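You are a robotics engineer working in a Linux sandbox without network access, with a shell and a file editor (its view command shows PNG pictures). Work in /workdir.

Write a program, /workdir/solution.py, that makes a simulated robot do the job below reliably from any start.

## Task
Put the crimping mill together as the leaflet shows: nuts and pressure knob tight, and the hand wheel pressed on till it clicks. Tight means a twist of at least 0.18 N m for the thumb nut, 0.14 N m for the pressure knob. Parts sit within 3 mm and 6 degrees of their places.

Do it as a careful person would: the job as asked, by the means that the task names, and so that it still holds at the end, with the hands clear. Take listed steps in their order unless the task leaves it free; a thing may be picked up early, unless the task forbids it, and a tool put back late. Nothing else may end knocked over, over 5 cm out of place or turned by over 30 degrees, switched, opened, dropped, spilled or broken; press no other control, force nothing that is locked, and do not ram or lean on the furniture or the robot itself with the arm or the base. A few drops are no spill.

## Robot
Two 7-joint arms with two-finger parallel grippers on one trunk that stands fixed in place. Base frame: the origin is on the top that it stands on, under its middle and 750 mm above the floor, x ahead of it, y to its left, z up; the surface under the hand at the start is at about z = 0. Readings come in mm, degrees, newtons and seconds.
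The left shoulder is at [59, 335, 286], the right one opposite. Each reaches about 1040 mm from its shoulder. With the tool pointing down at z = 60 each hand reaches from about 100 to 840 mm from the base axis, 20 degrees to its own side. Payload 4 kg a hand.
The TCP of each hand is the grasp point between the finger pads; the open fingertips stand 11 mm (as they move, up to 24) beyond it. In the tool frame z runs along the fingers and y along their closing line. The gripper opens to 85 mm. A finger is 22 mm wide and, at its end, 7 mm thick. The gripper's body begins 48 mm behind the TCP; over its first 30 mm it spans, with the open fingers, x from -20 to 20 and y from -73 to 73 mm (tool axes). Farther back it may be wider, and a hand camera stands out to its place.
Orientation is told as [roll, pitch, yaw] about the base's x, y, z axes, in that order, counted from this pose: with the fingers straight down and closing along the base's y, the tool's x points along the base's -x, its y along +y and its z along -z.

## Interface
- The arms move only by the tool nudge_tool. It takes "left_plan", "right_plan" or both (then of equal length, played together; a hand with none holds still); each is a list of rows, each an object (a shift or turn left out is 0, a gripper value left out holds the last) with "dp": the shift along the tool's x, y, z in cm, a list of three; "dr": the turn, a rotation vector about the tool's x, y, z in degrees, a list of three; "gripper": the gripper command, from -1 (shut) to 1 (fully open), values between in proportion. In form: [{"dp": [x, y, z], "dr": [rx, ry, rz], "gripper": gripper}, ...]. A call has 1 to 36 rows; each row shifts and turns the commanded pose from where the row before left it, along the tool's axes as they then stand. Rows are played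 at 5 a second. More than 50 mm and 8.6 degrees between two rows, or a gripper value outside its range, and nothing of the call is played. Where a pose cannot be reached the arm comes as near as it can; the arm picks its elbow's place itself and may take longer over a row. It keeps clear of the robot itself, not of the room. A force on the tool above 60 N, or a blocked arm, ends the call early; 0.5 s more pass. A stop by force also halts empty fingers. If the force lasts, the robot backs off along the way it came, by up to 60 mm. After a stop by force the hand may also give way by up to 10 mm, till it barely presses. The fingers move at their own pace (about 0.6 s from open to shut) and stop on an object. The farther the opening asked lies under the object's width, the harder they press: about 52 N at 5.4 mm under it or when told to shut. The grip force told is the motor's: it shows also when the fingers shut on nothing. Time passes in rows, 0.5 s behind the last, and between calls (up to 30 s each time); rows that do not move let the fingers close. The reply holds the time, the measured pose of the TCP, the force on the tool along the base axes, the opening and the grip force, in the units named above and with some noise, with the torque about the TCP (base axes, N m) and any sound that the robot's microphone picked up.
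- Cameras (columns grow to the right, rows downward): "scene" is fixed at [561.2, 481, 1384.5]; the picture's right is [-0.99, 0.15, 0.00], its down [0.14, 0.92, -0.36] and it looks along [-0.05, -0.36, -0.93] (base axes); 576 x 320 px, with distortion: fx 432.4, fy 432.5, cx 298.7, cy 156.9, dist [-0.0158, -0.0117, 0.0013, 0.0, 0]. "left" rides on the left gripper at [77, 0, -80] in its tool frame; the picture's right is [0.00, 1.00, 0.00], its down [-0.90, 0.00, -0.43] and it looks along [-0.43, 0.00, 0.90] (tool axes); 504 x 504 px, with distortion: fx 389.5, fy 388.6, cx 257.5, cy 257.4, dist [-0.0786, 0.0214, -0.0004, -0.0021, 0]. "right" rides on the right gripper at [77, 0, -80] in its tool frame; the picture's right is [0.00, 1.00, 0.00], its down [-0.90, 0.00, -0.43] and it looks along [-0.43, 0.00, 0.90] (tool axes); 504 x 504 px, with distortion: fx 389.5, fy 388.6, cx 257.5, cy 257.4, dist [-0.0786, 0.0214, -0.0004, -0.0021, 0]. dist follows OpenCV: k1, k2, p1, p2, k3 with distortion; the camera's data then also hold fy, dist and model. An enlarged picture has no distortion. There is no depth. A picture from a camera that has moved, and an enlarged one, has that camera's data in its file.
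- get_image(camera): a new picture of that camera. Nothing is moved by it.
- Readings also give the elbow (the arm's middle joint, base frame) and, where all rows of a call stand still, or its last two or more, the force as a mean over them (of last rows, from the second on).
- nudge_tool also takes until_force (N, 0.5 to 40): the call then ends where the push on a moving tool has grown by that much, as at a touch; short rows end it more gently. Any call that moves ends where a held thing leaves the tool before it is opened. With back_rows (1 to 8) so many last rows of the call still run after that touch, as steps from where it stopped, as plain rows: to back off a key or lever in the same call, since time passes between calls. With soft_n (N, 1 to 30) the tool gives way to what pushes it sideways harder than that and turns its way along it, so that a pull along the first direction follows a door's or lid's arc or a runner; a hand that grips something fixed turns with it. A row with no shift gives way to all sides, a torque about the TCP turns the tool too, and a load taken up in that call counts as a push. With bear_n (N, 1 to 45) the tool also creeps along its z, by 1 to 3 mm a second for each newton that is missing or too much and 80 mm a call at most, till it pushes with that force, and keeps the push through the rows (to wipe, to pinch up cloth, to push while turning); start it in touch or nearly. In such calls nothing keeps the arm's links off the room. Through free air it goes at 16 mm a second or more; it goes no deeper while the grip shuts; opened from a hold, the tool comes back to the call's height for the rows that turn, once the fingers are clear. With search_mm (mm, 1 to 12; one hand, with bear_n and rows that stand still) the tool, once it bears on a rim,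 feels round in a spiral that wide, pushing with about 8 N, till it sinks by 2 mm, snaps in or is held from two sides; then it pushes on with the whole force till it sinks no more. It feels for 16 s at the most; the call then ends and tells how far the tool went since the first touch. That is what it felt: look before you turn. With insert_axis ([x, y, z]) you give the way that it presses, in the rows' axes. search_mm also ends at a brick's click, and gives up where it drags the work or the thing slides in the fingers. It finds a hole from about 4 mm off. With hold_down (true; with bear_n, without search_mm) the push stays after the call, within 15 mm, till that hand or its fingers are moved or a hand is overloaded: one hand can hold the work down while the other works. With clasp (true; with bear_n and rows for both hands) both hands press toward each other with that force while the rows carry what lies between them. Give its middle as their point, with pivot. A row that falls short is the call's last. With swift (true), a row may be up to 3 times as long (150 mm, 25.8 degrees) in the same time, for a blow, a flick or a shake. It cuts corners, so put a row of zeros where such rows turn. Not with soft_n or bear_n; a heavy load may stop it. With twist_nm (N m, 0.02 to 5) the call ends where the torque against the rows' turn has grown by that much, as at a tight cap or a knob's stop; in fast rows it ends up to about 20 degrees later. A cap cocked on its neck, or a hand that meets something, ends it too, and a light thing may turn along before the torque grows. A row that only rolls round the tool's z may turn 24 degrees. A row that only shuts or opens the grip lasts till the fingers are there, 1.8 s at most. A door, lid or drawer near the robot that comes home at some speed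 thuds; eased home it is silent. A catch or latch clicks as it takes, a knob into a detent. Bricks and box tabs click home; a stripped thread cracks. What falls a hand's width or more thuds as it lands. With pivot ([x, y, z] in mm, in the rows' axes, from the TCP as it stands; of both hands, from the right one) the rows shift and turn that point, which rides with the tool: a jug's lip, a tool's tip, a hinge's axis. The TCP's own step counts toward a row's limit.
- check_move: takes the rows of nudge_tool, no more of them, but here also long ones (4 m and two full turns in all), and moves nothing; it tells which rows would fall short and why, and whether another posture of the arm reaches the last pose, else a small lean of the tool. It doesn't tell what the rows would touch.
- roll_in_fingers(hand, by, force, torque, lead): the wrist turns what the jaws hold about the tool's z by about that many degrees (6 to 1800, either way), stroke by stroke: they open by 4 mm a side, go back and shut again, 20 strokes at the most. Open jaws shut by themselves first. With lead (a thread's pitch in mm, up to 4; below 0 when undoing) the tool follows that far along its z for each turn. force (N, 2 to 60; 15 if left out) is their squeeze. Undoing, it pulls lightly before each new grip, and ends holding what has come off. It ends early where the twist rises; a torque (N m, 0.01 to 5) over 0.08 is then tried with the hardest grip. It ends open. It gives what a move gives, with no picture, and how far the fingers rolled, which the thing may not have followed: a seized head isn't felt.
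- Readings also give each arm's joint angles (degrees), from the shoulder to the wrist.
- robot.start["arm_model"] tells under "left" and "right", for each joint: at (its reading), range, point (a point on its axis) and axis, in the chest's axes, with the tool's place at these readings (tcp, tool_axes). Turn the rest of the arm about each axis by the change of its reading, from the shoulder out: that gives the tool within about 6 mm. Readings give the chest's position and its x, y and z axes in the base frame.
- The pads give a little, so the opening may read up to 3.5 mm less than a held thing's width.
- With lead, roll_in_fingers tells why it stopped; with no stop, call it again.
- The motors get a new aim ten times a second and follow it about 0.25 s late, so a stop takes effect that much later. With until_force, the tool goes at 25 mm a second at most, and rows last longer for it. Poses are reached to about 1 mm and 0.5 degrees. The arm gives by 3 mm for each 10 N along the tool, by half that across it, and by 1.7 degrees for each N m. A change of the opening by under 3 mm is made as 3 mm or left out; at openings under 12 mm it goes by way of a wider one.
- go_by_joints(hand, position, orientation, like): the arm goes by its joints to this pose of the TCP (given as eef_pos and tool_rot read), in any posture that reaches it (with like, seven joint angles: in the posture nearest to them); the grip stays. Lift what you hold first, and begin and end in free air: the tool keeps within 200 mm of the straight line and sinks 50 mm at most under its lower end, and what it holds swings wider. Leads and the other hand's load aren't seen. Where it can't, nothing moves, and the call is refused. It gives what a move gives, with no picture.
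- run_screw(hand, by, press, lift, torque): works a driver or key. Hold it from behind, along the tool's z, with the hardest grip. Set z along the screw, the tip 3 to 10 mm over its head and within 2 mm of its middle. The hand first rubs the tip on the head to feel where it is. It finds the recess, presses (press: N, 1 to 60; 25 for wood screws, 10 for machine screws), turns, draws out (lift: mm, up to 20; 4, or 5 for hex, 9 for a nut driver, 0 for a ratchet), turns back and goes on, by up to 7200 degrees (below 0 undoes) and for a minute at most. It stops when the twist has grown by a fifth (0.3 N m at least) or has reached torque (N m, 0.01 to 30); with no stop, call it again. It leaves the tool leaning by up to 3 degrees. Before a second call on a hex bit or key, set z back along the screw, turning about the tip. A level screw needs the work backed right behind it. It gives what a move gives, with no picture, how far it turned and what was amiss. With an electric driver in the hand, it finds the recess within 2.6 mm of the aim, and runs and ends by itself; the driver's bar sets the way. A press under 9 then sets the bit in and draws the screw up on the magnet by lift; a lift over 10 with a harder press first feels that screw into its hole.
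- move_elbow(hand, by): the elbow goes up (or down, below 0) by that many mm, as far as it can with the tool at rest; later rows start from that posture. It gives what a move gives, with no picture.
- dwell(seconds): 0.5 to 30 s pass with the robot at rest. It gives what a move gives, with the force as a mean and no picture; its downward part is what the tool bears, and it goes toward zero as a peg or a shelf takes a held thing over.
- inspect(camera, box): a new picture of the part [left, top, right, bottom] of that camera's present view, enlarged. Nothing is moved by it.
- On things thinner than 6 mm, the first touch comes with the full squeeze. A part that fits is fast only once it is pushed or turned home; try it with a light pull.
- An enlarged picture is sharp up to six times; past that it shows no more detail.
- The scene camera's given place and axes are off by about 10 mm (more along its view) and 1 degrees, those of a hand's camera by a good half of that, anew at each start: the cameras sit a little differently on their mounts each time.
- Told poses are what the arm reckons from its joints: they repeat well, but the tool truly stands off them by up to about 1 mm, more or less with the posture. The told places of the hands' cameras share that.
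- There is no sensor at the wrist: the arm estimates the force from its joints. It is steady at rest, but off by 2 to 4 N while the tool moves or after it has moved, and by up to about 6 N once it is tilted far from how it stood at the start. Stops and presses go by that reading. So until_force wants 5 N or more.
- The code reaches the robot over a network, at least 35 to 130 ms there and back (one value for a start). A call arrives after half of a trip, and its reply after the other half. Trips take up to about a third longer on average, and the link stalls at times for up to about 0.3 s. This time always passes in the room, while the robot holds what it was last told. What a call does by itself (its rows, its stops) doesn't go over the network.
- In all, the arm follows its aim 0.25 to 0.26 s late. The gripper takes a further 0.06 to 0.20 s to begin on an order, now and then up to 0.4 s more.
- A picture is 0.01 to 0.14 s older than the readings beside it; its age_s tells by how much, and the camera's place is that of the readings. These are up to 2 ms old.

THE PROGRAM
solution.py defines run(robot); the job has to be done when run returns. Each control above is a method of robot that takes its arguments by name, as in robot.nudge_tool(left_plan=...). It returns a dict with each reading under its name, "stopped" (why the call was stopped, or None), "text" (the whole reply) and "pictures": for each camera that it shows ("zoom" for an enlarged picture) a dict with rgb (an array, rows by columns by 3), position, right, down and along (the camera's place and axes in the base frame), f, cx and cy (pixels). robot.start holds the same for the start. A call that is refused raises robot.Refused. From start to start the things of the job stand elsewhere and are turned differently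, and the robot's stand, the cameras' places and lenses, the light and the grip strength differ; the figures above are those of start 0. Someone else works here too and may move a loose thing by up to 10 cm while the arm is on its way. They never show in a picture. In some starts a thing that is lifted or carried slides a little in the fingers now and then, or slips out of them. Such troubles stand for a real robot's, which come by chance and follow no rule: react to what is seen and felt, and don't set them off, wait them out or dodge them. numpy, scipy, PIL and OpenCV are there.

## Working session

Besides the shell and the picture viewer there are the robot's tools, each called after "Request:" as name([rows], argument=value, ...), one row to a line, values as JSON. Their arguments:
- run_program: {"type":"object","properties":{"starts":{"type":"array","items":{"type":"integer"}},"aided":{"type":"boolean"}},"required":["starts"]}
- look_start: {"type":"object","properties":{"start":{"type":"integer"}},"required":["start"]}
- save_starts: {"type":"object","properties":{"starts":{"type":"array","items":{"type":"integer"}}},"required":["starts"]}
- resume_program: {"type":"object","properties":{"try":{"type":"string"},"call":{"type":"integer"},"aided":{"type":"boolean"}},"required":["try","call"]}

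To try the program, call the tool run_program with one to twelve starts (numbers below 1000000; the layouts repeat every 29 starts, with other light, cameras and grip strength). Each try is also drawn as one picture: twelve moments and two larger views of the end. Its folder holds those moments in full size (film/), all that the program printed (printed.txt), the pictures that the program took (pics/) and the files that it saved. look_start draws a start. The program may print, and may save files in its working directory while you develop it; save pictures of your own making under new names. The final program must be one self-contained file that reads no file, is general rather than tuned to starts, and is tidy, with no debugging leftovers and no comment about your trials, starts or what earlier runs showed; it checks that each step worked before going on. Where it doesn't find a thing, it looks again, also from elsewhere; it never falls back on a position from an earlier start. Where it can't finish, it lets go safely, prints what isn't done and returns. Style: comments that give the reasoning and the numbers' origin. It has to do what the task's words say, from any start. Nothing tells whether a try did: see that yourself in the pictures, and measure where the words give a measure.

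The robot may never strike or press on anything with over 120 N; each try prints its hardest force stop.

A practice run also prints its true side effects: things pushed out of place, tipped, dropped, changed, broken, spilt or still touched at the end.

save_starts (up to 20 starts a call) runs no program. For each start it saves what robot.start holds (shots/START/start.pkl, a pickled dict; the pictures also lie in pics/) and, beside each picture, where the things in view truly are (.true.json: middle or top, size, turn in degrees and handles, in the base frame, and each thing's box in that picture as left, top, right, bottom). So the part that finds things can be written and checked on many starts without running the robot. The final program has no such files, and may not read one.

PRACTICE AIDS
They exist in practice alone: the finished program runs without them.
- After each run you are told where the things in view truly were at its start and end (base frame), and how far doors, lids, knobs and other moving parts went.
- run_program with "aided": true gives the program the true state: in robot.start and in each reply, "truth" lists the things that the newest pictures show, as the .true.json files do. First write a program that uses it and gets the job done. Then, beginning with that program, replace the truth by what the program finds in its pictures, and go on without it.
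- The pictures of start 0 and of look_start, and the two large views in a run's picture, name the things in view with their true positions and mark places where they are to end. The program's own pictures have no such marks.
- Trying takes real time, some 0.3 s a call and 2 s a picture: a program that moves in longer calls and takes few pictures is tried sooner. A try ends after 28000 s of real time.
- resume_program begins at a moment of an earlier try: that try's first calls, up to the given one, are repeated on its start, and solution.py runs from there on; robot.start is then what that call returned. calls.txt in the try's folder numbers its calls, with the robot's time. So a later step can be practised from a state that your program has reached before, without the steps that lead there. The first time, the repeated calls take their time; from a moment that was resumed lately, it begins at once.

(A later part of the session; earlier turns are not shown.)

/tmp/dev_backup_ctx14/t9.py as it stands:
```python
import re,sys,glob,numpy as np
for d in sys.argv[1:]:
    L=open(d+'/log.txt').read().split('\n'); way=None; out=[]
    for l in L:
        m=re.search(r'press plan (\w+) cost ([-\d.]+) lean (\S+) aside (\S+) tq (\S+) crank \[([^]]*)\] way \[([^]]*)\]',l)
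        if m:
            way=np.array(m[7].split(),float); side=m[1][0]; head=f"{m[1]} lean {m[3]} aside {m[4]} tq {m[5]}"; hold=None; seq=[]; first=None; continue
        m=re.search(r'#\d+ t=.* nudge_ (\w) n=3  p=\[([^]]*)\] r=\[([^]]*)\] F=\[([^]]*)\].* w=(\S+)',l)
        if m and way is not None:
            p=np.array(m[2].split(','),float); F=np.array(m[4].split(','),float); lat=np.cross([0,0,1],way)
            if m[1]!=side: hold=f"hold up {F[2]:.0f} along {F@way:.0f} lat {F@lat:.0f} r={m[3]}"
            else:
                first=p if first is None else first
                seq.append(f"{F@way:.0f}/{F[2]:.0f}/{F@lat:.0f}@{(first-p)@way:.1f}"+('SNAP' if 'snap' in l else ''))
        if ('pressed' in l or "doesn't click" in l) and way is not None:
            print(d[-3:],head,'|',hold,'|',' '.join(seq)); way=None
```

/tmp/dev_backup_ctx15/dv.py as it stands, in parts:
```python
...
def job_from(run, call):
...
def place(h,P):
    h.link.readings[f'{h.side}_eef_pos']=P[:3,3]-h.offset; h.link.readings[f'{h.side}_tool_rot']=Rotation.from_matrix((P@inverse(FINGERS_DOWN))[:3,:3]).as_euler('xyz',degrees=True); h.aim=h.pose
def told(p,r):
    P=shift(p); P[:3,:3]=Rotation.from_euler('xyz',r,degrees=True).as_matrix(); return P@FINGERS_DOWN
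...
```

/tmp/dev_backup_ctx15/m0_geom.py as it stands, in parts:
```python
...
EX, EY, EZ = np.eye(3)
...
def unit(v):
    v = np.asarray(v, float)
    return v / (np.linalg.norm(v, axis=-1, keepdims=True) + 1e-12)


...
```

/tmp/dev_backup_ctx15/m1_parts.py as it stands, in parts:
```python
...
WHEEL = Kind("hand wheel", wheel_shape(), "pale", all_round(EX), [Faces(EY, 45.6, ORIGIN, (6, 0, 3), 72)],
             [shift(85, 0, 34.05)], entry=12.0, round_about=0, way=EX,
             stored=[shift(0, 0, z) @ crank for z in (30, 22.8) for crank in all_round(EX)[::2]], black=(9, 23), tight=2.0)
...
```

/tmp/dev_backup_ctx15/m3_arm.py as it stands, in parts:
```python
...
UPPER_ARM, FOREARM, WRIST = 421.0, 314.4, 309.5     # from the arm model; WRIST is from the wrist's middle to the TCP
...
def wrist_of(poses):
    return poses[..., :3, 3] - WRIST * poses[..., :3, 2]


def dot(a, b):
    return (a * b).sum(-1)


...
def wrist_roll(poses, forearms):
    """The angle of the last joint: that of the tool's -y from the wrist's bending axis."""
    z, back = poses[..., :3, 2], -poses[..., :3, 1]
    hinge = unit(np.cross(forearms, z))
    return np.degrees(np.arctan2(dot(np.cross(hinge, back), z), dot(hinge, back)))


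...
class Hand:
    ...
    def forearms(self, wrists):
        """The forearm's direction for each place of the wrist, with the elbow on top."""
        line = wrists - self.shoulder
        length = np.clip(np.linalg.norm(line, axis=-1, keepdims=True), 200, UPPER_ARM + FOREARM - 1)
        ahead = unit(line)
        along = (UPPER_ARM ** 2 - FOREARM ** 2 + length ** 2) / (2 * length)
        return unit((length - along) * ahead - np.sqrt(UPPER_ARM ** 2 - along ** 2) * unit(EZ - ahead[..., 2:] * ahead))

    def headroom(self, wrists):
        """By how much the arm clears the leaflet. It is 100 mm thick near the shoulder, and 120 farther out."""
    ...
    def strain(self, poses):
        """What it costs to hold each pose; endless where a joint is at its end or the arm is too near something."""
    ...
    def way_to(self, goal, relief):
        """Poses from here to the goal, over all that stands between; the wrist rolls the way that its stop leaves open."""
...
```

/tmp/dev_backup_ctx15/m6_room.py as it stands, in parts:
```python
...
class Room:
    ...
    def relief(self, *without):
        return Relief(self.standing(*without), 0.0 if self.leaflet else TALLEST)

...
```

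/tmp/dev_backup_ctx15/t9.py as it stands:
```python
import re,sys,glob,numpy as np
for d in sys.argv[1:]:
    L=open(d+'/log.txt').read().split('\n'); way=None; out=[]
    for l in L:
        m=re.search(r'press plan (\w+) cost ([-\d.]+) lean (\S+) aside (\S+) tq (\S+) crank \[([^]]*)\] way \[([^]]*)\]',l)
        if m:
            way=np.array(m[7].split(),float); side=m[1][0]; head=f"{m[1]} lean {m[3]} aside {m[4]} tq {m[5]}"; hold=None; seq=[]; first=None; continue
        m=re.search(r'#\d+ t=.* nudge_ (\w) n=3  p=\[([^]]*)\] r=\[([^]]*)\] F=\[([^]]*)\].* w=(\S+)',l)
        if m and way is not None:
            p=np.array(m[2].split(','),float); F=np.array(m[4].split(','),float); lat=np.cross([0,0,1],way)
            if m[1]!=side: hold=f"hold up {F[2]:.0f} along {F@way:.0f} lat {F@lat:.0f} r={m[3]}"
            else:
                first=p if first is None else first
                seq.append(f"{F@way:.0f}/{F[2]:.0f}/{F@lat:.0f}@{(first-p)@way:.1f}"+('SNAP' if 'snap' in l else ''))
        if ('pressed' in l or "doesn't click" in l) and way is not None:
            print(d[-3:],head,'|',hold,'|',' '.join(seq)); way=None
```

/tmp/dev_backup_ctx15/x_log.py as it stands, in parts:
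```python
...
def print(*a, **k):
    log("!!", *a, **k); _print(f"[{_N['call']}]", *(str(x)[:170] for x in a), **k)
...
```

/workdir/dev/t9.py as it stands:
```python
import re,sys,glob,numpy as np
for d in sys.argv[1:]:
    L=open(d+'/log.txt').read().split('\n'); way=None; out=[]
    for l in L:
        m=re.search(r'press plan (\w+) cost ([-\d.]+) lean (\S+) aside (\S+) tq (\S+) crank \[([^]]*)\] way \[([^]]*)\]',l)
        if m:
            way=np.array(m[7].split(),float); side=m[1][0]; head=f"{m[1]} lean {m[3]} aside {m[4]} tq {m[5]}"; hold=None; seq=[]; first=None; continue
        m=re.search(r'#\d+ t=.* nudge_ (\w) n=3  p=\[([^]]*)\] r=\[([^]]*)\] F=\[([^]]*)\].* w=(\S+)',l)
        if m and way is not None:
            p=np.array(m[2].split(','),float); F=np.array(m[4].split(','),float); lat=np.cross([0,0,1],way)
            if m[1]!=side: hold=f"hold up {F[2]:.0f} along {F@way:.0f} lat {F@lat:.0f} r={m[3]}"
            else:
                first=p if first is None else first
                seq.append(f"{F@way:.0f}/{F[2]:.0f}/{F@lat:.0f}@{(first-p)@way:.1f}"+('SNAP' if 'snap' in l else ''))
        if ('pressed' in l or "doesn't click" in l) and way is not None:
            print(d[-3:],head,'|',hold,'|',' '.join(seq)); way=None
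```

```bash
cd /workdir/runs; grep -E "^   NOTE" 037_start193/log.txt | cut -c1-700; grep -E "#67[5-9] " 037_start193/log.txt | cut -c1-900; grep -E "leaflet" 037_start193/log.txt; echo; for d in 03[4-7]_start*; do echo -n "$d: "; grep -c "leant" $d/log.txt; done; grep -h "NOTE" 03[4-7]_start*/log.txt | grep -E "leant" | cut -c1-250 | head -20
```

```text
   NOTE #676 right F=[2.7, 1.3, -3.6] ['right hand out of reach, approached as far as the arm can: row 4 (row 4: joint 6, 7 at its end (1 is at the shoulder); short by 21.0 mm and 2.0 degree', 'the right upper arm leant on something, up to 59 N', 'hardest press of base, trunk or arm so far: 56 N', 'stopped in row 4 (right hand): the arm was blocked (upper arm on something outside); the commanded pose is now the measured one']
   NOTE #678 right F=[2.9, 0.3, -1.2] ['right hand out of reach, approached as far as the arm can: row 15 (row 15: joint 6, 7 at its end (1 is at the shoulder); short by 3.0 mm and 4.0 degre', 'the right upper arm leant on something, up to 9 N', 'hardest press of base, trunk or arm so far: 56 N']
   NOTE #679 right F=[3.1, 0.5, -0.2] ['the right upper arm leant on something, up to 7 N', 'hardest press of base, trunk or arm so far: 56 N']
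   NOTE #727 right F=[-1.3, -17.0, 1.5] ['heard: snap', 'hardest press of base, trunk or arm so far: 56 N']
      #675 t=1635.7 real=9.4 nudge_ r n=36  p=[379.9, -73.3, 188.1] r=[-16.8, -22.9, 84.6] F=[3.2, 1.7, -2.5] M=[-0.27, 0.14, 0.2] w=43.2 g=45.2  j=[-21, 23, -70, 130, 59, 23, 168]
   NOTE #676 right F=[2.7, 1.3, -3.6] ['right hand out of reach, approached as far as the arm can: row 4 (row 4: joint 6, 7 at its end (1 is at the shoulder); short by 21.0 mm and 2.0 degree', 'the right upper arm leant on something, up to 59 N', 'hardest press of base, trunk or arm so far: 56 N', 'stopped in row 4 (right hand): the arm was blocked (upper arm on something outside); the commanded pose is now the measured one']
      #676 t=1639.5 real=7.3 nudge_ r n=6  p=[421.6, -146.5, 212.1] r=[-22.5, -23.3, 102.2] F=[2.7, 1.3, -3.6] M=[0.1, -0.07, 0.08] w=43.2 g=45.4 ['right hand out of reach, approached as far as the arm can: row 4 (row 4: joint 6, 7 at its end (1 is at the shoulder); short by 21.0 mm and 2.0 degree', 'the right upper arm leant on something, up to 59 N', 'hardest press of base, trunk or arm so far: 56 N', 'stopped in row 4 (right hand): the arm was blocked (upper arm on something outside); the commanded pose is now the measured one']
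      #677 t=1640.4 real=1.3 nudge_ l n=1  p=[421.1, 595.5, 364.9] r=[0.0, -0.2, -144.1] F=[1.4, -0.7, 0.4] M=[0.08, 0.29, -0.06] w=84.8 g=0.2 ['hardest press of base, trunk or arm so far: 56 N']
   NOTE #678 right F=[2.9, 0.3, -1.2] ['right hand out of reach, approached as far as the arm can: row 15 (row 15: joint 6, 7 at its end (1 is at the shoulder); short by 3.0 mm and 4.0 degre', 'the right upper arm leant on something, up to 9 N', 'hardest press of base, trunk or arm so far: 56 N']
      #678 t=1644.6 real=6.8 nudge_ r n=36  p=[352.3, -62.8, 191.2] r=[-29.1, -0.1, 128.0] F=[2.9, 0.3, -1.2] M=[-0.06, 0.12, 0.03] w=42.4 g=44.5 ['right hand out of reach, approached as far as the arm can: row 15 (row 15: joint 6, 7 at its end (1 is at the shoulder); short by 3.0 mm and 4.0 degre', 'the right upper arm leant on something, up to 9 N', 'hardest press of base, trunk or arm so far: 56 N'] j=[4, 83, -128, 133, 88, 118, 175]
   NOTE #679 right F=[3.1, 0.5, -0.2] ['the right upper arm leant on something, up to 7 N', 'hardest press of base, trunk or arm so far: 56 N']
      #679 t=1652.0 real=11.3 nudge_ r n=34  p=[115.1, 134.9, 76.8] r=[20.8, -27.7, -50.9] F=[3.1, 0.5, -0.2] M=[-0.14, 0.1, -0.14] w=42.4 g=44.5 ['the right upper arm leant on something, up to 7 N', 'hardest press of base, trunk or arm so far: 56 N'] j=[78, 57, -45, 91, 64, 84, -12]
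   leaflet [ 294.25 -178.61    0.      0.      0.    136.  ]
   leaflet [ 367.51 -250.95    0.      0.      0.    135.  ]
   leaflet [ 391.04 -274.15    0.      0.      0.    135.  ]
   leaflet fit [ 386.3  -271.13    1.33   -0.     -0.32  135.22] 0.7380327845092203

034_start156: 0
034_start157: 0
034_start158: 0
034_start163: 0
034_start165: 0
034_start166: 0
034_start168: 0
034_start169: 0
035_start148: 0
035_start152: 0
035_start162: 0
035_start170: 0
035_start171: 0
035_start172: 0
035_start173: 0
035_start194: 0
036_start174: 0
036_start175: 0
036_start176: 0
036_start178: 0
036_start179: 0
036_start180: 0
036_start181: 0
036_start182: 0
037_start183: 0
037_start184: 0
037_start188: 0
037_start189: 0
037_start190: 0
037_start193: 6
037_start195: 0
037_start196: 0
   NOTE #676 right F=[2.7, 1.3, -3.6] ['right hand out of reach, approached as far as the arm can: row 4 (row 4: joint 6, 7 at its end (1 is at the shoulder); short by 21.0 mm and 2.0 degree', 'the right upper arm leant on something, up to 59 N', 'ha
   NOTE #678 right F=[2.9, 0.3, -1.2] ['right hand out of reach, approached as far as the arm can: row 15 (row 15: joint 6, 7 at its end (1 is at the shoulder); short by 3.0 mm and 4.0 degre', 'the right upper arm leant on something, up to 9 N', 'har
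   NOTE #679 right F=[3.1, 0.5, -0.2] ['the right upper arm leant on something, up to 7 N', 'hardest press of base, trunk or arm so far: 56 N']
```

View /workdir/runs/037_start193/film.png

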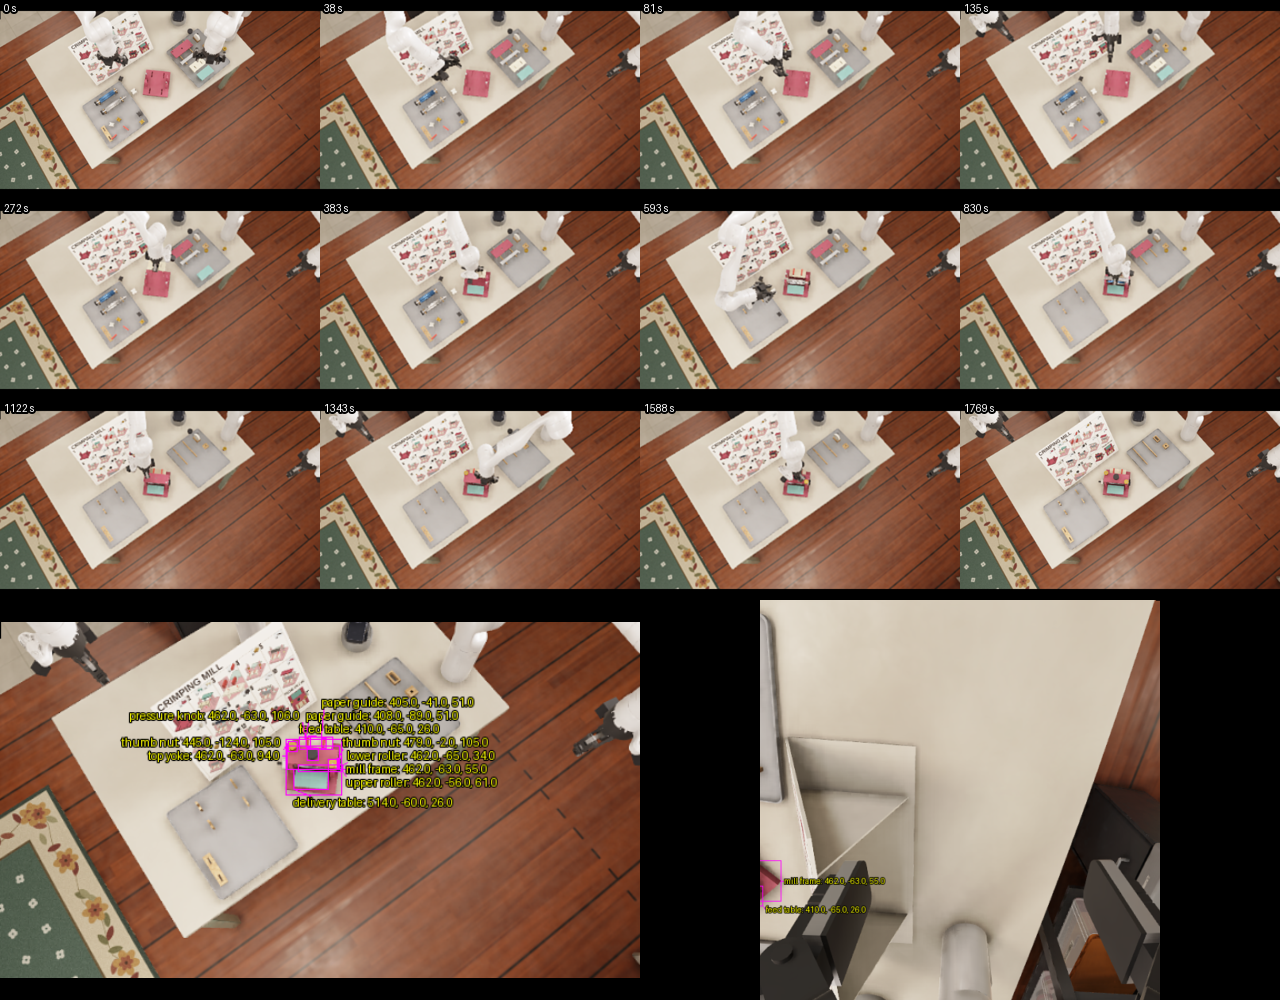

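```bash
cd /workdir/dev; cat dv.py | head -80; grep -n "^67[3-9]\|^ *67[3-9]" /workdir/runs/037_start193/calls.txt | cut -c1-400; ls /workdir/runs/037_start193 | grep -v jpg | head -40
```

```text
import pickle,sys,glob,time
import numpy as np, cv2
from sheet import sheet
np.set_printoptions(precision=2,suppress=True,linewidth=170)
def load(*names):
    for n in names:
        exec(compile(open(f'/workdir/dev/{n}.py').read(),n+'.py','exec'),globals())
def cam_of(p):
    C=np.eye(4); M=np.array([p['right'],p['down'],p['along']]).T
    U,_,V=np.linalg.svd(M); C[:3,:3]=U@V; C[:3,3]=p['position']; return C
def overlay(view,items,scale=1,others=()):
    im=cv2.resize(view.rgb,None,fx=scale,fy=scale,interpolation=cv2.INTER_CUBIC) if scale!=1 else view.rgb.copy()
    im=np.ascontiguousarray(im)
    for k,(sh,T) in enumerate(items):
        pts,_=view.edges_of(sh,T,others)
        for u in view.project(carry(T,pts)):
            u=(u+.5)*scale-.5
            cv2.circle(im,(int(round(u[0]*16)),int(round(u[1]*16))),14,[(0,255,0),(0,80,255),(255,255,0),(255,0,255)][k%4],-1,cv2.LINE_AA,4)
    return im
import json
def zv(f):
    j=json.load(open(f[:-4]+'.json')); rgb=np.ascontiguousarray(cv2.imread(f)[:,:,::-1])
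    told=upright(j['down'],j['along'],j['position'])
    return View(rgb,j['f'],(j['cx'],j['cy']),told,[(hand_shape(85,False),told@inverse(NOMINAL_MOUNT))])
def sv(S,k):
    d=S['views'][k]
    return View(cv2.imdecode(d['rgb'],1),d['f'],d['c'],d['camera'],[(hand_shape(85,False),d['told']@inverse(NOMINAL_MOUNT))] if k!='scene' else [])
load(*[f[:-3] for f in sorted(glob.glob('m[0-8]_*.py'))])
def run_state(run, call=None):
    fs=sorted(glob.glob(f'/workdir/runs/{run}/state_*.pkl'),key=lambda f:int(f.split('_')[-1][:-4]))
    return pickle.load(open(fs[0] if call is None else f'/workdir/runs/{run}/state_{call}.pkl','rb'))
def run_view(run, call, mount=None, opening=85):
    f=glob.glob(f'/workdir/runs/{run}/pics/{call:03d}_zoom.png')[0]; v=zv(f); v.told=v.camera.copy(); v.tool=v.told@inverse(NOMINAL_MOUNT)
    v.blockers=[(hand_shape(round(opening),False),v.tool)]
    if mount is not None: v.camera=v.told@mount
    return v
def pano(run, first, mount):
    h=Hand.__new__(Hand); h.lens={'rgb':np.zeros((504,504,3)),'f':389.5}; it=iter(range(first,first+4))
    h.picture=lambda box: run_view(run,next(it),mount)
    return h.panorama()
KINDS = {k.name: k for k in (*PARTS, FRAME, ROLLER_TRAY, YOKE_TRAY, BARE_TRAY, LEAFLET)}
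def job_from(run, call):
    st=run_state(run,call)
    class R: pass
    r=R(); r.start=dict(st["readings"], pictures={s: h[2] for s, h in zip(("left", "right"), st["hands"])})
    job=Job(r)
    def th(n,p,s,d,l=False):
        t=Thing(KINDS[n],p); t.seat,t.set_down,t.lost=s,d,l; return t
    job.frame, job.leaflet = th(*st["frame"]), th(*st["leaflet"])
    job.trays, job.parts = [th(*t) for t in st["trays"]], [th(*t) for t in st["parts"]]
    for h,(m,o,_) in zip(job.hands,st["hands"]): h.mount,h.offset=m,o; h.aim=h.pose; h.leaflet=job.leaflet.pose
    return job
def place(h,P):
    h.link.readings[f'{h.side}_eef_pos']=P[:3,3]-h.offset; h.link.readings[f'{h.side}_tool_rot']=Rotation.from_matrix((P@inverse(FINGERS_DOWN))[:3,:3]).as_euler('xyz',degrees=True); h.aim=h.pose
def told(p,r):
    P=shift(p); P[:3,:3]=Rotation.from_euler('xyz',r,degrees=True).as_matrix(); return P@FINGERS_DOWN
def pics_before(run, call):
    """numbers of the zoom pictures, in the order taken, with my call numbers"""
    zs=sorted(int(f.split('/')[-1].split('_')[0]) for f in glob.glob(f'/workdir/runs/{run}/pics/*_zoom.png'))
    calls=[int(l.split()[0]) for l in open(f'/workdir/runs/{run}/calls.txt') if 'inspect' in l]
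    return dict(zip(calls,zs))
def graded(view,shape,pose,others=(),scale=2,crop=None):
    pts,n=view.edges_of(shape,pose,others); px=view.project(carry(pose,pts)); pl,st=view.steps_across(px,n,3)
    al=max(1.2,.2*view.scale_at(pose[:3,3])); ag=(np.sqrt(np.clip((st-FAINT)/(PLAIN-FAINT),0,1))*(np.abs(pl)<al)).max(1)
    im=cv2.resize(view.rgb,None,fx=scale,fy=scale,interpolation=cv2.INTER_CUBIC)
    for u,a in zip(px,ag):
        u=(u+.5)*scale-.5; cv2.circle(im,(int(u[0]*16),int(u[1]*16)),20,(0,255,0) if a>.5 else (255,0,0),-1,cv2.LINE_AA,4)
    return im
673:673 1625.6 s nudge_tool
674:674 1627.6 s nudge_tool
675:675 1635.7 s nudge_tool
676:676 1639.5 s nudge_tool
677:677 1640.4 s nudge_tool
678:678 1644.6 s nudge_tool
679:679 1652.0 s nudge_tool
calls.txt
film
film.png
log.txt
pics
printed.txt
solution.py
state_108.pkl
state_132.pkl
state_159.pkl
state_216.pkl
state_240.pkl
state_263.pkl
state_287.pkl
state_311.pkl
state_337.pkl
state_385.pkl
state_410.pkl
state_451.pkl
state_473.pkl
state_503.pkl
state_524.pkl
state_573.pkl
state_625.pkl
state_665.pkl
state_689.pkl
```

```bash
cd /workdir/dev; export OMP_NUM_THREADS=1; cat > t11.py <<'EOF'
from dv import *
job=job_from('037_start193',665)
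h=job.hands[1]
def wj(h,poses):
    wr=wrist_of(poses); fa=h.forearms(wr); z=poses[...,:3,2]
    bend=np.degrees(np.arccos(np.clip(dot(fa,z),-1,1)))
    ax=unit(np.cross(EZ,wr-h.shoulder)); hinge=unit(np.cross(fa,z))
    tw=np.degrees(np.arctan2(dot(np.cross(ax,hinge),fa),dot(ax,hinge)))
    return np.c_[tw,bend,wrist_roll(poses,fa),np.linalg.norm(wr-h.shoulder,axis=-1),h.headroom(wr),h.strain(poses)]
if __name__=='__main__':
    # choose_front's cranks
    job.cranks=WHEEL.twins
    P=told([107.2,125.3,92.1],[21.0,-27.8,-51.7]); place(h,P)
    wr=wrist_of(P); h.link.readings['right_elbow']=wr-FOREARM*h.forearms(wr)
    h.link.readings['right_width']=43.2
    for G in (told([440,-170,190],[-24,-23,108]),told([421.6,-146.5,212.1],[-22.5,-23.3,102.2]),):
        way=np.array(h.way_to(G,job.relief()))
        print(len(way))
        for p,r in zip(way,wj(h,way)): print(p[:3,3].round(),r.round(1))
EOF
python3 t11.py; sed -n '/#689/,/#705/p' ../runs/037_start193/log.txt | cut -c1-200 | tail -12
```

```text
47
[109. 123. 124.] [-33.6  66.1 -10.  512.7  66.7   0.5]
[112. 122. 156.] [-32.8  69.2 -12.5 516.2  68.8   0.5]
[114. 120. 188.] [-32.2  72.5 -14.9 521.6  70.8   0.4]
[116. 118. 219.] [-31.6  76.  -17.4 529.   72.7   0.4]
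[119. 116. 251.] [-31.1  79.7 -20.  538.2  74.4   0.3]
[121. 114. 283.] [-30.9  83.5 -22.6 549.2  75.9   0.3]
[135. 103. 305.] [-31.1  83.5 -24.3 542.9  78.1   0.1]
[153.  88. 331.] [-31.2  83.3 -26.7 535.4  80.9   0. ]
[179.  66. 328.] [-31.6  77.1 -27.7 504.   83.8   0. ]
[197.  52. 307.] [-32.4  70.  -27.  472.4  85.1   0. ]
[214.  38. 287.] [-33.4  62.9 -26.5 441.6  86.1   0. ]
[231.  23. 267.] [-34.8  55.7 -26.4 412.   86.9   0. ]
[248.   9. 248.] [-36.4  48.3 -26.5 384.1  87.5   0. ]
[269.  -9. 227.] [-38.7  39.1 -27.2 352.6  88.    0. ]
[291. -21. 209.] [-40.8  30.  -27.6 330.2  87.6   0. ]
[318. -29. 195.] [-40.9  21.4 -28.  319.7  86.    0.5]
[340. -40. 187.] [-36.7  15.  -32.3 312.9  85.    1.4]
[355. -51. 183.] [-26.8  10.9 -40.3 308.6  84.5   inf]
[359. -55. 182.] [-21.1   9.7 -43.6 307.4  84.4   inf]
[362. -58. 181.] [-17.6   9.3 -44.  306.8  84.3   inf]
[364. -60. 181.] [-13.8   8.8 -44.8 306.2  84.3   inf]
[365. -61. 180.] [-11.6   8.6 -40.  306.   84.3   inf]
[366. -62. 180.] [ -9.3   8.5 -35.2 305.7  84.2   inf]
[367. -63. 180.] [ -7.1   8.3 -30.5 305.4  84.2   inf]
[368. -64. 180.] [ -4.8   8.1 -25.8 305.   84.2   inf]
[368. -65. 180.] [ -4.    8.1 -19.1 305.1  84.2   inf]
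[369. -65. 180.] [ -3.2   8.2 -12.4 305.1  84.2   inf]
[369. -66. 180.] [ -2.4   8.2  -5.7 305.2  84.2   inf]
[369. -66. 180.] [ -1.6   8.2   1.  305.2  84.2   inf]
[370. -66. 180.] [ -0.8   8.1   7.7 305.1  84.2   inf]
[370. -67. 180.] [  0.1   8.1  14.3 305.1  84.2   inf]
[370. -67. 180.] [  0.9   8.1  21.  305.   84.2   inf]
[370. -67. 179.] [  1.7   8.1  27.7 304.9  84.2   inf]
[371. -68. 179.] [  2.5   8.   34.4 304.7  84.2   inf]
[371. -68. 179.] [  3.3   8.   41.1 304.6  84.2   inf]
[371. -69. 179.] [  4.    7.9  47.8 304.4  84.2   inf]
[372. -69. 179.] [  4.8   7.8  54.6 304.2  84.2   inf]
[372. -69. 179.] [  5.5   7.8  61.4 304.   84.2   inf]
[373. -71. 179.] [  9.    7.8  64.9 303.7  84.2   inf]
[374. -73. 179.] [ 12.6   7.8  68.3 303.4  84.2   inf]
[376. -74. 179.] [ 16.2   7.8  71.7 302.9  84.2   inf]
[379. -80. 178.] [ 26.2   8.1  66.9 302.   84.2   inf]
[385. -90. 178.] [ 42.    9.6  54.1 300.3  84.3   inf]
[ 392. -112.  179.] [ 57.   14.1  39.5 297.3  84.8   1.9]
[ 409. -138.  182.] [ 60.6  22.   32.6 306.3  84.5   0.5]
[ 432. -162.  188.] [ 58.1  29.9  32.  328.8  83.4   0. ]
[ 440. -170.  190.] [ 57.   32.4  32.3 337.5  83.    0. ]
50
[109. 124. 116.] [-33.9  65.3  -9.3 511.6  66.2   0.5]
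[112. 122. 141.] [-33.3  67.5 -10.9 513.2  67.9   0.5]
[114. 120. 165.] [-32.7  69.8 -12.6 515.9  69.5   0.4]
[116. 118. 189.] [-32.2  72.3 -14.4 519.8  71.1   0.4]
[118. 117. 214.] [-31.8  74.9 -16.2 524.9  72.6   0.3]
[120. 115. 238.] [-31.4  77.6 -18.  531.1  74.    0.3]
[122. 113. 262.] [-31.1  80.4 -19.8 538.4  75.2   0.3]
[124. 111. 287.] [-30.9  83.3 -21.6 546.7  76.4   0.2]
[137. 101. 308.] [-31.1  83.4 -22.4 541.5  78.5   0.1]
[154.  88. 330.] [-31.2  82.7 -23.3 533.5  81.    0. ]
[179.  68. 330.] [-31.6  77.2 -22.2 505.6  83.8   0. ]
[196.  54. 309.] [-32.3  70.5 -19.9 475.4  84.9   0. ]
[212.  41. 288.] [-33.4  63.4 -17.5 445.2  85.8   0. ]
[228.  28. 267.] [-34.8  56.3 -15.  416.3  86.5   0. ]
[248.  12. 244.] [-36.9  47.6 -11.8 383.   87.1   0. ]
[267.  -5. 225.] [-39.2  38.9  -8.4 353.7  87.5   0. ]
[286. -21. 210.] [-41.1  30.7  -4.8 329.5  87.8   0. ]
[298. -30. 203.] [-41.6  25.9  -2.4 318.4  87.8   0.1]
[308. -34. 199.] [-41.   23.   -0.3 314.8  87.5   0.3]
[317. -38. 197.] [-39.7  20.1   1.8 311.7  87.3   0.6]
[326. -43. 194.] [-37.   17.4   4.2 308.8  87.1   1.1]
[331. -46. 194.] [-35.   16.1   5.6 307.5  87.1   1.3]
[335. -49. 193.] [-32.5  14.9   7.3 306.3  87.    1.5]
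[339. -53. 192.] [-29.3  13.8   9.5 305.1  87.    1.7]
[341. -55. 192.] [-27.4  13.3  11.1 304.6  87.1   1.9]
[343. -56. 192.] [-25.4  12.8  12.5 304.   87.1   2. ]
[345. -58. 192.] [-23.   12.4  14.7 303.5  87.1   2.1]
[347. -60. 192.] [-20.5  12.   16.7 303.   87.1   inf]
[349. -62. 192.] [-17.7  11.6  19.5 302.5  87.2   inf]
[351. -64. 192.] [-14.9  11.3  22.3 302.   87.2   inf]
[353. -66. 192.] [-11.7  11.   25.7 301.6  87.2   inf]
[354. -68. 192.] [ -8.4  10.8  29.  301.1  87.3   inf]
[356. -70. 192.] [ -4.9  10.6  32.5 300.7  87.4   inf]
[358. -73. 192.] [ -1.3  10.5  36.  300.2  87.4   inf]
[359. -75. 192.] [  2.3  10.4  39.  299.9  87.5   inf]
[361. -77. 193.] [  6.   10.4  41.9 299.4  87.6   inf]
[362. -79. 193.] [  9.6  10.5  43.9 299.1  87.6   inf]
[363. -82. 193.] [ 13.2  10.6  46.  298.7  87.7   inf]
[365. -84. 193.] [ 16.6  10.8  47.1 298.3  87.8   inf]
[366. -86. 194.] [ 19.8  11.   48.3 298.   87.9   inf]
[367. -89. 194.] [ 22.9  11.3  48.7 297.6  88.    inf]
[368. -91. 194.] [ 25.8  11.7  49.2 297.3  88.1   inf]
[370. -96. 195.] [ 30.9  12.4  49.5 296.7  88.3   2.2]
[373. -99. 196.] [ 35.1  13.4  49.3 297.7  88.3   2. ]
[ 377. -103.  197.] [ 38.5  14.4  49.  299.2  88.2   1.8]
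[ 384. -110.  199.] [ 43.4  16.7  48.5 303.   88.1   1.3]
[ 392. -117.  201.] [ 46.5  19.2  48.5 307.6  87.9   0.8]
[ 403. -128.  205.] [ 49.   23.1  49.  315.9  87.5   0.3]
[ 418. -143.  211.] [ 50.2  28.3  50.6 329.   86.9   0. ]
[ 422. -147.  212.] [ 50.2  29.6  51.  332.6  86.7   0. ]
```

```bash
cd /workdir/runs; sed -n '/== thumb nut/,/#497/p' 037_start184/log.txt | cut -c1-200; echo; python3 /workdir/dev/t9.py 037_start*; n=$(grep -n '^!!' 037_start190/log.txt | head -1 | cut -d: -f1); sed -n "$((n-42)),$((n+3))p" 037_start190/log.txt | cut -c1-230
```

```text
== thumb nut at call 486 t 802.6 real 1798 cpu 333
      #487 t=811.1 real=6.6 nudge_ r n=21  p=[421.5, -594.4, 366.3] r=[-0.2, 0.0, 144.0] F=[2.4, 0.0, 0.8] M=[-0.13, 0.5, -0.17] w=85.3 g=0.0  j=[-18, 19, 28, 74, -9, 89, 9]
      #488 t=811.9 real=0.7 move_e r n=0 {'by': 300} p=[421.7, -593.9, 366.4] r=[-0.2, 0.0, 144.1] F=[2.4, 0.0, 0.7] M=[-0.13, 0.51, -0.17] w=85.3 g=0.0 ['right hand out of reach, approached as far as
      #489 t=815.3 real=2.8 nudge_ l n=13  p=[532.4, 393.8, 89.9] r=[4.3, 0.8, -104.8] F=[-1.6, 1.7, 0.0] M=[-0.23, -0.04, 0.04] w=85.3 g=0.0  j=[12, 38, 32, 103, -30, 43, -40]
      #491 t=816.6 real=1.1 nudge_ l n=3  p=[548.1, 453.1, 80.3] r=[4.2, 0.6, -104.9] F=[-2.3, -2.1, 0.8] M=[0.22, -0.31, 0.04] w=85.3 g=0.0 
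   read thumb nut merit 0.86 at [550.2 452.2   7.1] tilt 0 moved [-0.32 -0.61 -2.33  0.11  4.23  0.  ]
   plan thumb nut  left cost 2.3 drop 0.0 tilt 0 lean 0 hold 0.42 w 25.6
      #493 t=820.1 real=2.8 nudge_ l n=1  p=[548.0, 452.7, 80.5] r=[4.2, 0.6, -104.9] F=[-2.3, -2.2, 0.8] M=[0.23, -0.31, 0.05] w=34.8 g=0.1 
      #494 t=821.1 real=1.0 nudge_ l n=2  p=[550.1, 452.4, 70.6] r=[0.3, -0.5, -104.9] F=[0.3, 1.4, 1.0] M=[-0.28, 0.11, 0.06] w=34.8 g=0.1 
      #495 t=823.7 real=2.2 nudge_ l n=10 {'until_force': 8} p=[550.2, 451.6, 35.5] r=[0.3, -0.6, -104.9] F=[-1.8, 0.1, 2.3] M=[0.01, -0.15, 0.06] w=34.8 g=0.0  j=[4, 48, 30, 95, -32, 46, -34]
      #496 t=824.9 real=1.4 nudge_ l n=1  p=[550.4, 451.6, 35.8] r=[0.3, -0.5, -104.9] F=[-1.6, 0.2, 2.9] M=[0.02, -0.17, 0.03] w=25.2 g=41.8 
      #497 t=826.8 real=2.6 nudge_ l n=7  p=[550.1, 452.1, 75.8] r=[0.3, -0.5, -104.9] F=[-0.9, 1.7, 0.4] M=[-0.27, -0.05, -0.12] w=25.2 g=41.6 

183 left lean 36 aside 10 tq 6.1 | hold up 29 along -5 lat 1 r=-0.8, -23.5, 105.3 | 7/1/-0@0.0 14/4/1@0.4 22/7/2@0.6 26/9/3@1.8SNAP 0/-0/-1@0.8
188 left lean 20 aside 30 tq 6.0 | hold up 0 along -2 lat -1 r=0.0, -23.8, 142.0 | 8/1/1@0.0 16/4/1@0.3 24/7/0@0.6 31/10/-1@0.7 36/12/0@1.8SNAP -2/1/2@-2.1
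189 right lean 20 aside -30 tq 7.2 | hold up 2 along 0 lat 1 r=0.0, -24.0, -146.2 | 6/2/2@0.0 13/6/2@0.5 21/8/3@0.9 26/12/5@2.2SNAP 1/2/0@0.7
190 left lean 28 aside -10 tq 6.4 | hold up 27 along -6 lat 1 r=-0.8, -10.2, 175.0 | 3/1/1@0.0 9/2/1@0.5 16/5/-1@1.0 22/5/-2@1.5 29/8/-3@2.0 34/6/-3@3.4 2/1/0@0.3
190 right lean 20 aside -0 tq 5.4 | hold up 29 along -6 lat -2 r=0.2, -10.3, 174.9 | 10/-1/2@0.0 16/0/3@0.6 24/2/4@0.8 30/4/5@0.9 34/6/6@2.3SNAP 2/-2/1@0.1
193 right lean 52 aside -20 tq 7.2 | hold up 2 along -1 lat 2 r=0.2, -24.0, -87.2 | 5/0/1@0.0 12/1/-1@0.2 17/2/-2@1.4SNAP 2/-3/2@0.7
195 left lean 36 aside -20 tq 7.2 | hold up 30 along -4 lat 2 r=-0.8, -22.8, 162.3 | 9/2/-1@0.0 16/4/-1@0.4 21/6/-2@1.5SNAP -0/-0/-0@-0.8
196 right lean 28 aside -20 tq 6.7 | hold up 2 along -1 lat 1 r=0.9, -23.4, -132.2 | 6/3/-2@0.0 13/6/-1@0.4 21/7/-2@0.8 29/9/-2@1.7SNAP -4/2/-2@-1.6
      #588 t=1395.9 real=1.7 move_e r n=0 {'by': 300} p=[358.2, 7.6, 67.4] r=[-30.6, -8.7, 0.0] F=[0.5, -3.4, -0.4] M=[0.5, -0.15, -0.27] w=43.7 g=44.2 ['right hand out of reach, approached as far as the arm can: row 1']
      #589 t=1396.9 real=1.4 nudge_ r n=2  p=[358.4, 8.0, 48.4] r=[-30.4, -8.7, 0.0] F=[-0.2, -1.5, 0.1] M=[0.34, -0.14, -0.38] w=43.7 g=43.9 
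   load firm 0.85 n 376 slid 0.87  moved [-0.23  0.21  0.01  0.04 -0.04 -0.14]
   frame True sup 0.95 n 56 moved [-0.27 -0.01 -0.02  0.01  0.01  0.03]
      #592 t=1398.5 real=1.9 nudge_ r n=2  p=[363.8, 7.2, 48.3] r=[-30.5, -8.7, 0.0] F=[1.1, -3.0, -0.6] M=[0.52, 0.06, -0.38] w=43.7 g=43.5 
   load firm 0.88 n 376 slid 0.88  moved [ 0.1  -0.05 -0.08 -0.03 -0.14  0.09]
   frame True sup 0.89 n 64 moved [-0.05 -0.12 -0.01  0.    0.    0.09]
      #595 t=1400.8 real=6.3 nudge_ r n=6 {'until_force': 8} p=[380.7, 6.0, 48.3] r=[-30.5, -8.7, 0.0] F=[2.3, -2.3, -1.3] M=[0.37, 0.16, -0.36] w=43.7 g=43.4 
   inserted [ 0.19 -0.02 -0.2   0.13  0.04  0.09]
      #596 t=1402.3 real=3.0 nudge_ r n=1  p=[380.6, 6.0, 48.3] r=[-30.5, -8.7, 0.0] F=[2.3, -2.3, -0.9] M=[0.37, 0.18, -0.37] w=50.5 g=0.0 
      #597 t=1405.9 real=3.4 nudge_ r n=15  p=[385.9, 66.3, 155.2] r=[-30.4, -8.7, 0.0] F=[2.5, -0.3, -1.0] M=[0.2, 0.1, -0.43] w=50.5 g=0.0  j=[60, 53, -6, 61, 24, 92, 109]
      #598 t=1407.1 real=1.1 nudge_ r n=1  p=[385.9, 66.2, 155.1] r=[-30.5, -8.7, 0.0] F=[2.4, -0.3, -1.1] M=[0.2, 0.12, -0.43] w=85.2 g=0.1 
   frame True sup 0.81 n 492 moved [-0.02  0.22 -0.25  0.05  0.   -0.09]
   seat hand wheel off [ 0.96  0.57 -0.71  3.7  -0.43  0.89] 35 [(0.89, 546, 33.1), (0.88, 548, 33.2), (0.87, 548, 34.0)]
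   press plan left cost 0.1 lean 28 aside -10 tq 6.4 crank [-0.01  0.66  0.75] way [-1.    0.09 -0.  ] tcp [355.66  -3.54  48.48]
      #601 t=1417.7 real=9.3 nudge_ r n=36  p=[417.8, -596.0, 364.0] r=[-0.2, 0.0, 144.1] F=[-0.5, -0.1, -0.6] M=[0.0, -0.14, -0.05] w=85.2 g=0.1  j=[-5, 22, 50, 75, -17, 90, 17]
      #602 t=1419.0 real=1.2 move_e r n=0 {'by': 300} p=[417.9, -595.5, 364.3] r=[-0.2, 0.1, 144.2] F=[0.6, -1.0, -0.9] M=[0.23, -0.11, -0.01] w=85.2 g=0.0 ['right hand out of reach, approached as far as the arm can: row 1']
      #603 t=1420.1 real=1.1 nudge_ l n=1  p=[420.1, 595.3, 366.0] r=[-0.2, 0.0, -144.0] F=[3.1, -0.9, 0.2] M=[0.13, 0.52, 0.01] w=36.0 g=0.0 
      #604 t=1425.8 real=5.2 nudge_ l n=25  p=[330.7, -3.2, 50.6] r=[-11.3, 27.8, 169.5] F=[3.4, -0.7, -0.5] M=[0.0, 0.56, 0.03] w=36.0 g=0.0  j=[57, 42, -20, 118, 71, 46, -127]
      #605 t=1428.8 real=6.7 nudge_ l n=11 {'until_force': 8} p=[356.6, -5.3, 49.6] r=[-11.1, 27.5, 169.9] F=[1.7, -1.3, 0.5] M=[0.13, 0.64, 0.07] w=36.3 g=0.9 ["stopped in row 11 (left hand): the force on the tool changed by as m
      #606 t=1430.2 real=6.6 nudge_ r n=1  p=[417.9, -595.5, 364.1] r=[-0.2, 0.0, 144.2] F=[0.5, -0.8, -0.9] M=[0.21, -0.14, -0.02] w=6.8 g=0.2 
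      #607 t=1435.2 real=25.0 nudge_ r n=21  p=[528.8, -0.2, 151.2] r=[0.0, -12.2, 175.0] F=[0.3, -0.7, -1.4] M=[0.23, -0.07, -0.13] w=6.8 g=0.0  j=[38, 51, 17, 58, -20, 84, -27]
      #608 t=1436.2 real=4.7 nudge_ r n=2  p=[529.1, -0.8, 133.5] r=[-0.1, -12.1, 175.0] F=[-0.1, -1.9, -1.2] M=[0.35, -0.1, -0.07] w=6.8 g=0.0 
      #609 t=1438.0 real=10.0 nudge_ r n=6 {'until_force': 6} p=[529.0, -1.1, 124.0] r=[0.0, -12.2, 174.9] F=[-1.0, -1.5, -0.2] M=[0.24, 0.02, -0.14] w=6.8 g=0.0 ["stopped in row 6 (right hand): the force on the tool changed by as
      #610 t=1439.2 real=9.6 nudge_ r n=3  p=[528.8, -1.1, 123.9] r=[-0.2, -11.9, 175.0] F=[-1.3, -1.6, 5.3] M=[0.21, -0.02, -0.13] w=6.8 g=0.1 
      #611 t=1440.4 real=10.2 nudge_ r n=3  p=[528.7, -1.1, 123.8] r=[-0.2, -11.7, 175.0] F=[-1.6, -2.9, 11.0] M=[0.16, -0.02, -0.14] w=6.8 g=0.0 
      #612 t=1441.6 real=9.7 nudge_ r n=3  p=[528.6, -1.2, 123.8] r=[-0.3, -11.5, 175.0] F=[-1.3, -2.6, 15.2] M=[0.17, -0.04, -0.1] w=6.8 g=0.1 
      #613 t=1442.7 real=9.9 nudge_ r n=3  p=[528.2, -1.1, 123.5] r=[-0.5, -11.0, 175.0] F=[0.6, -2.3, 20.1] M=[0.14, -0.13, -0.11] w=6.8 g=0.0 
      #614 t=1443.9 real=10.3 nudge_ r n=3  p=[528.0, -1.2, 123.4] r=[-0.6, -10.6, 175.0] F=[2.6, -1.6, 23.7] M=[0.03, -0.2, -0.03] w=6.8 g=0.0 
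      #615 t=1445.1 real=9.7 nudge_ r n=3  p=[527.8, -1.3, 123.4] r=[-0.8, -10.2, 175.0] F=[5.5, -1.1, 27.4] M=[0.05, -0.27, 0.0] w=6.8 g=0.3 
      #616 t=1446.3 real=9.7 nudge_ l n=3  p=[357.4, -5.8, 49.5] r=[-11.1, 27.2, 169.9] F=[-3.3, -0.9, 1.1] M=[0.19, 0.7, 0.19] w=36.3 g=0.5 
      #617 t=1447.4 real=8.8 nudge_ l n=3  p=[357.9, -6.0, 49.2] r=[-11.1, 27.0, 169.9] F=[-9.1, -0.4, 2.3] M=[0.17, 0.63, 0.32] w=36.3 g=1.8 
      #618 t=1448.6 real=8.4 nudge_ l n=3  p=[358.4, -5.9, 49.3] r=[-11.2, 26.7, 170.2] F=[-15.5, 2.1, 4.7] M=[0.23, 0.69, 0.51] w=36.9 g=2.7 
      #619 t=1449.8 real=9.2 nudge_ l n=3  p=[358.9, -6.0, 49.3] r=[-11.4, 26.3, 170.3] F=[-22.1, 3.6, 4.8] M=[0.28, 0.76, 0.7] w=36.9 g=3.7 
      #620 t=1451.0 real=9.5 nudge_ l n=3  p=[359.4, -5.7, 49.0] r=[-11.5, 26.1, 170.5] F=[-28.5, 5.1, 7.6] M=[0.36, 0.78, 0.89] w=37.2 g=4.7 
      #621 t=1452.6 real=12.0 nudge_ l n=3  p=[360.8, -5.7, 46.3] r=[-11.6, 25.7, 170.7] F=[-33.4, 6.3, 6.4] M=[0.55, 0.71, 1.16] w=46.8 g=8.3 
      #622 t=1453.8 real=9.5 nudge_ l n=3  p=[357.8, -4.7, 48.1] r=[-11.3, 27.2, 170.1] F=[-1.9, -0.3, 0.7] M=[0.11, 0.7, 0.29] w=35.3 g=4.4 
      #623 t=1455.3 real=9.7 nudge_ l n=5  p=[343.0, -3.8, 50.3] r=[-11.1, 27.6, 169.7] F=[2.6, -1.0, 0.2] M=[0.13, 0.47, 0.11] w=37.2 g=0.0 ['stopped in row 3 (left hand): the held thing left the tool; the commanded pose is now t
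      #624 t=1456.9 real=3.3 nudge_ r n=5  p=[528.4, -1.4, 173.6] r=[-0.8, -10.2, 175.0] F=[1.6, -2.4, 0.0] M=[0.46, 0.23, -0.02] w=6.8 g=0.2 
      #625 t=1461.8 real=3.3 nudge_ r n=21  p=[420.2, -594.8, 365.2] r=[0.2, -0.1, 144.2] F=[-0.7, -0.2, 1.0] M=[0.03, -0.26, -0.04] w=6.8 g=0.0  j=[-10, 20, 40, 74, -13, 90, 12]
      #626 t=1463.3 real=1.0 move_e r n=0 {'by': 300} p=[420.1, -594.6, 365.3] r=[0.3, -0.1, 144.2] F=[-1.4, -1.8, -0.8] M=[0.39, -0.26, 0.04] w=6.8 g=0.2 ['right hand out of reach, approached as far as the arm can: row 1']
      #627 t=1464.5 real=0.8 nudge_ l n=1  p=[343.1, -3.8, 50.2] r=[-11.1, 27.6, 169.7] F=[2.6, -1.1, 0.5] M=[0.13, 0.47, 0.12] w=85.2 g=0.1 
!! Trying again: the hand wheel doesn't click.
      #628 t=1465.2 real=0.5 nudge_ l n=1  p=[343.1, -3.8, 50.2] r=[-11.1, 27.6, 169.7] F=[2.5, -1.0, 0.5] M=[0.11, 0.47, 0.11] w=85.2 g=0.0 
      #629 t=1466.6 real=1.0 nudge_ r n=1  p=[420.1, -594.6, 365.1] r=[0.3, -0.2, 144.2] F=[-1.5, -1.9, -0.8] M=[0.39, -0.27, 0.04] w=84.9 g=0.0 
      #630 t=1472.1 real=3.6 nudge_ l n=24  p=[420.5, 595.2, 366.7] r=[0.1, -0.2, -143.7] F=[3.3, -1.2, 0.2] M=[0.07, 0.53, 0.03] w=85.2 g=0.0  j=[-37, 19, -1, 73, 0, 89, 0]
```

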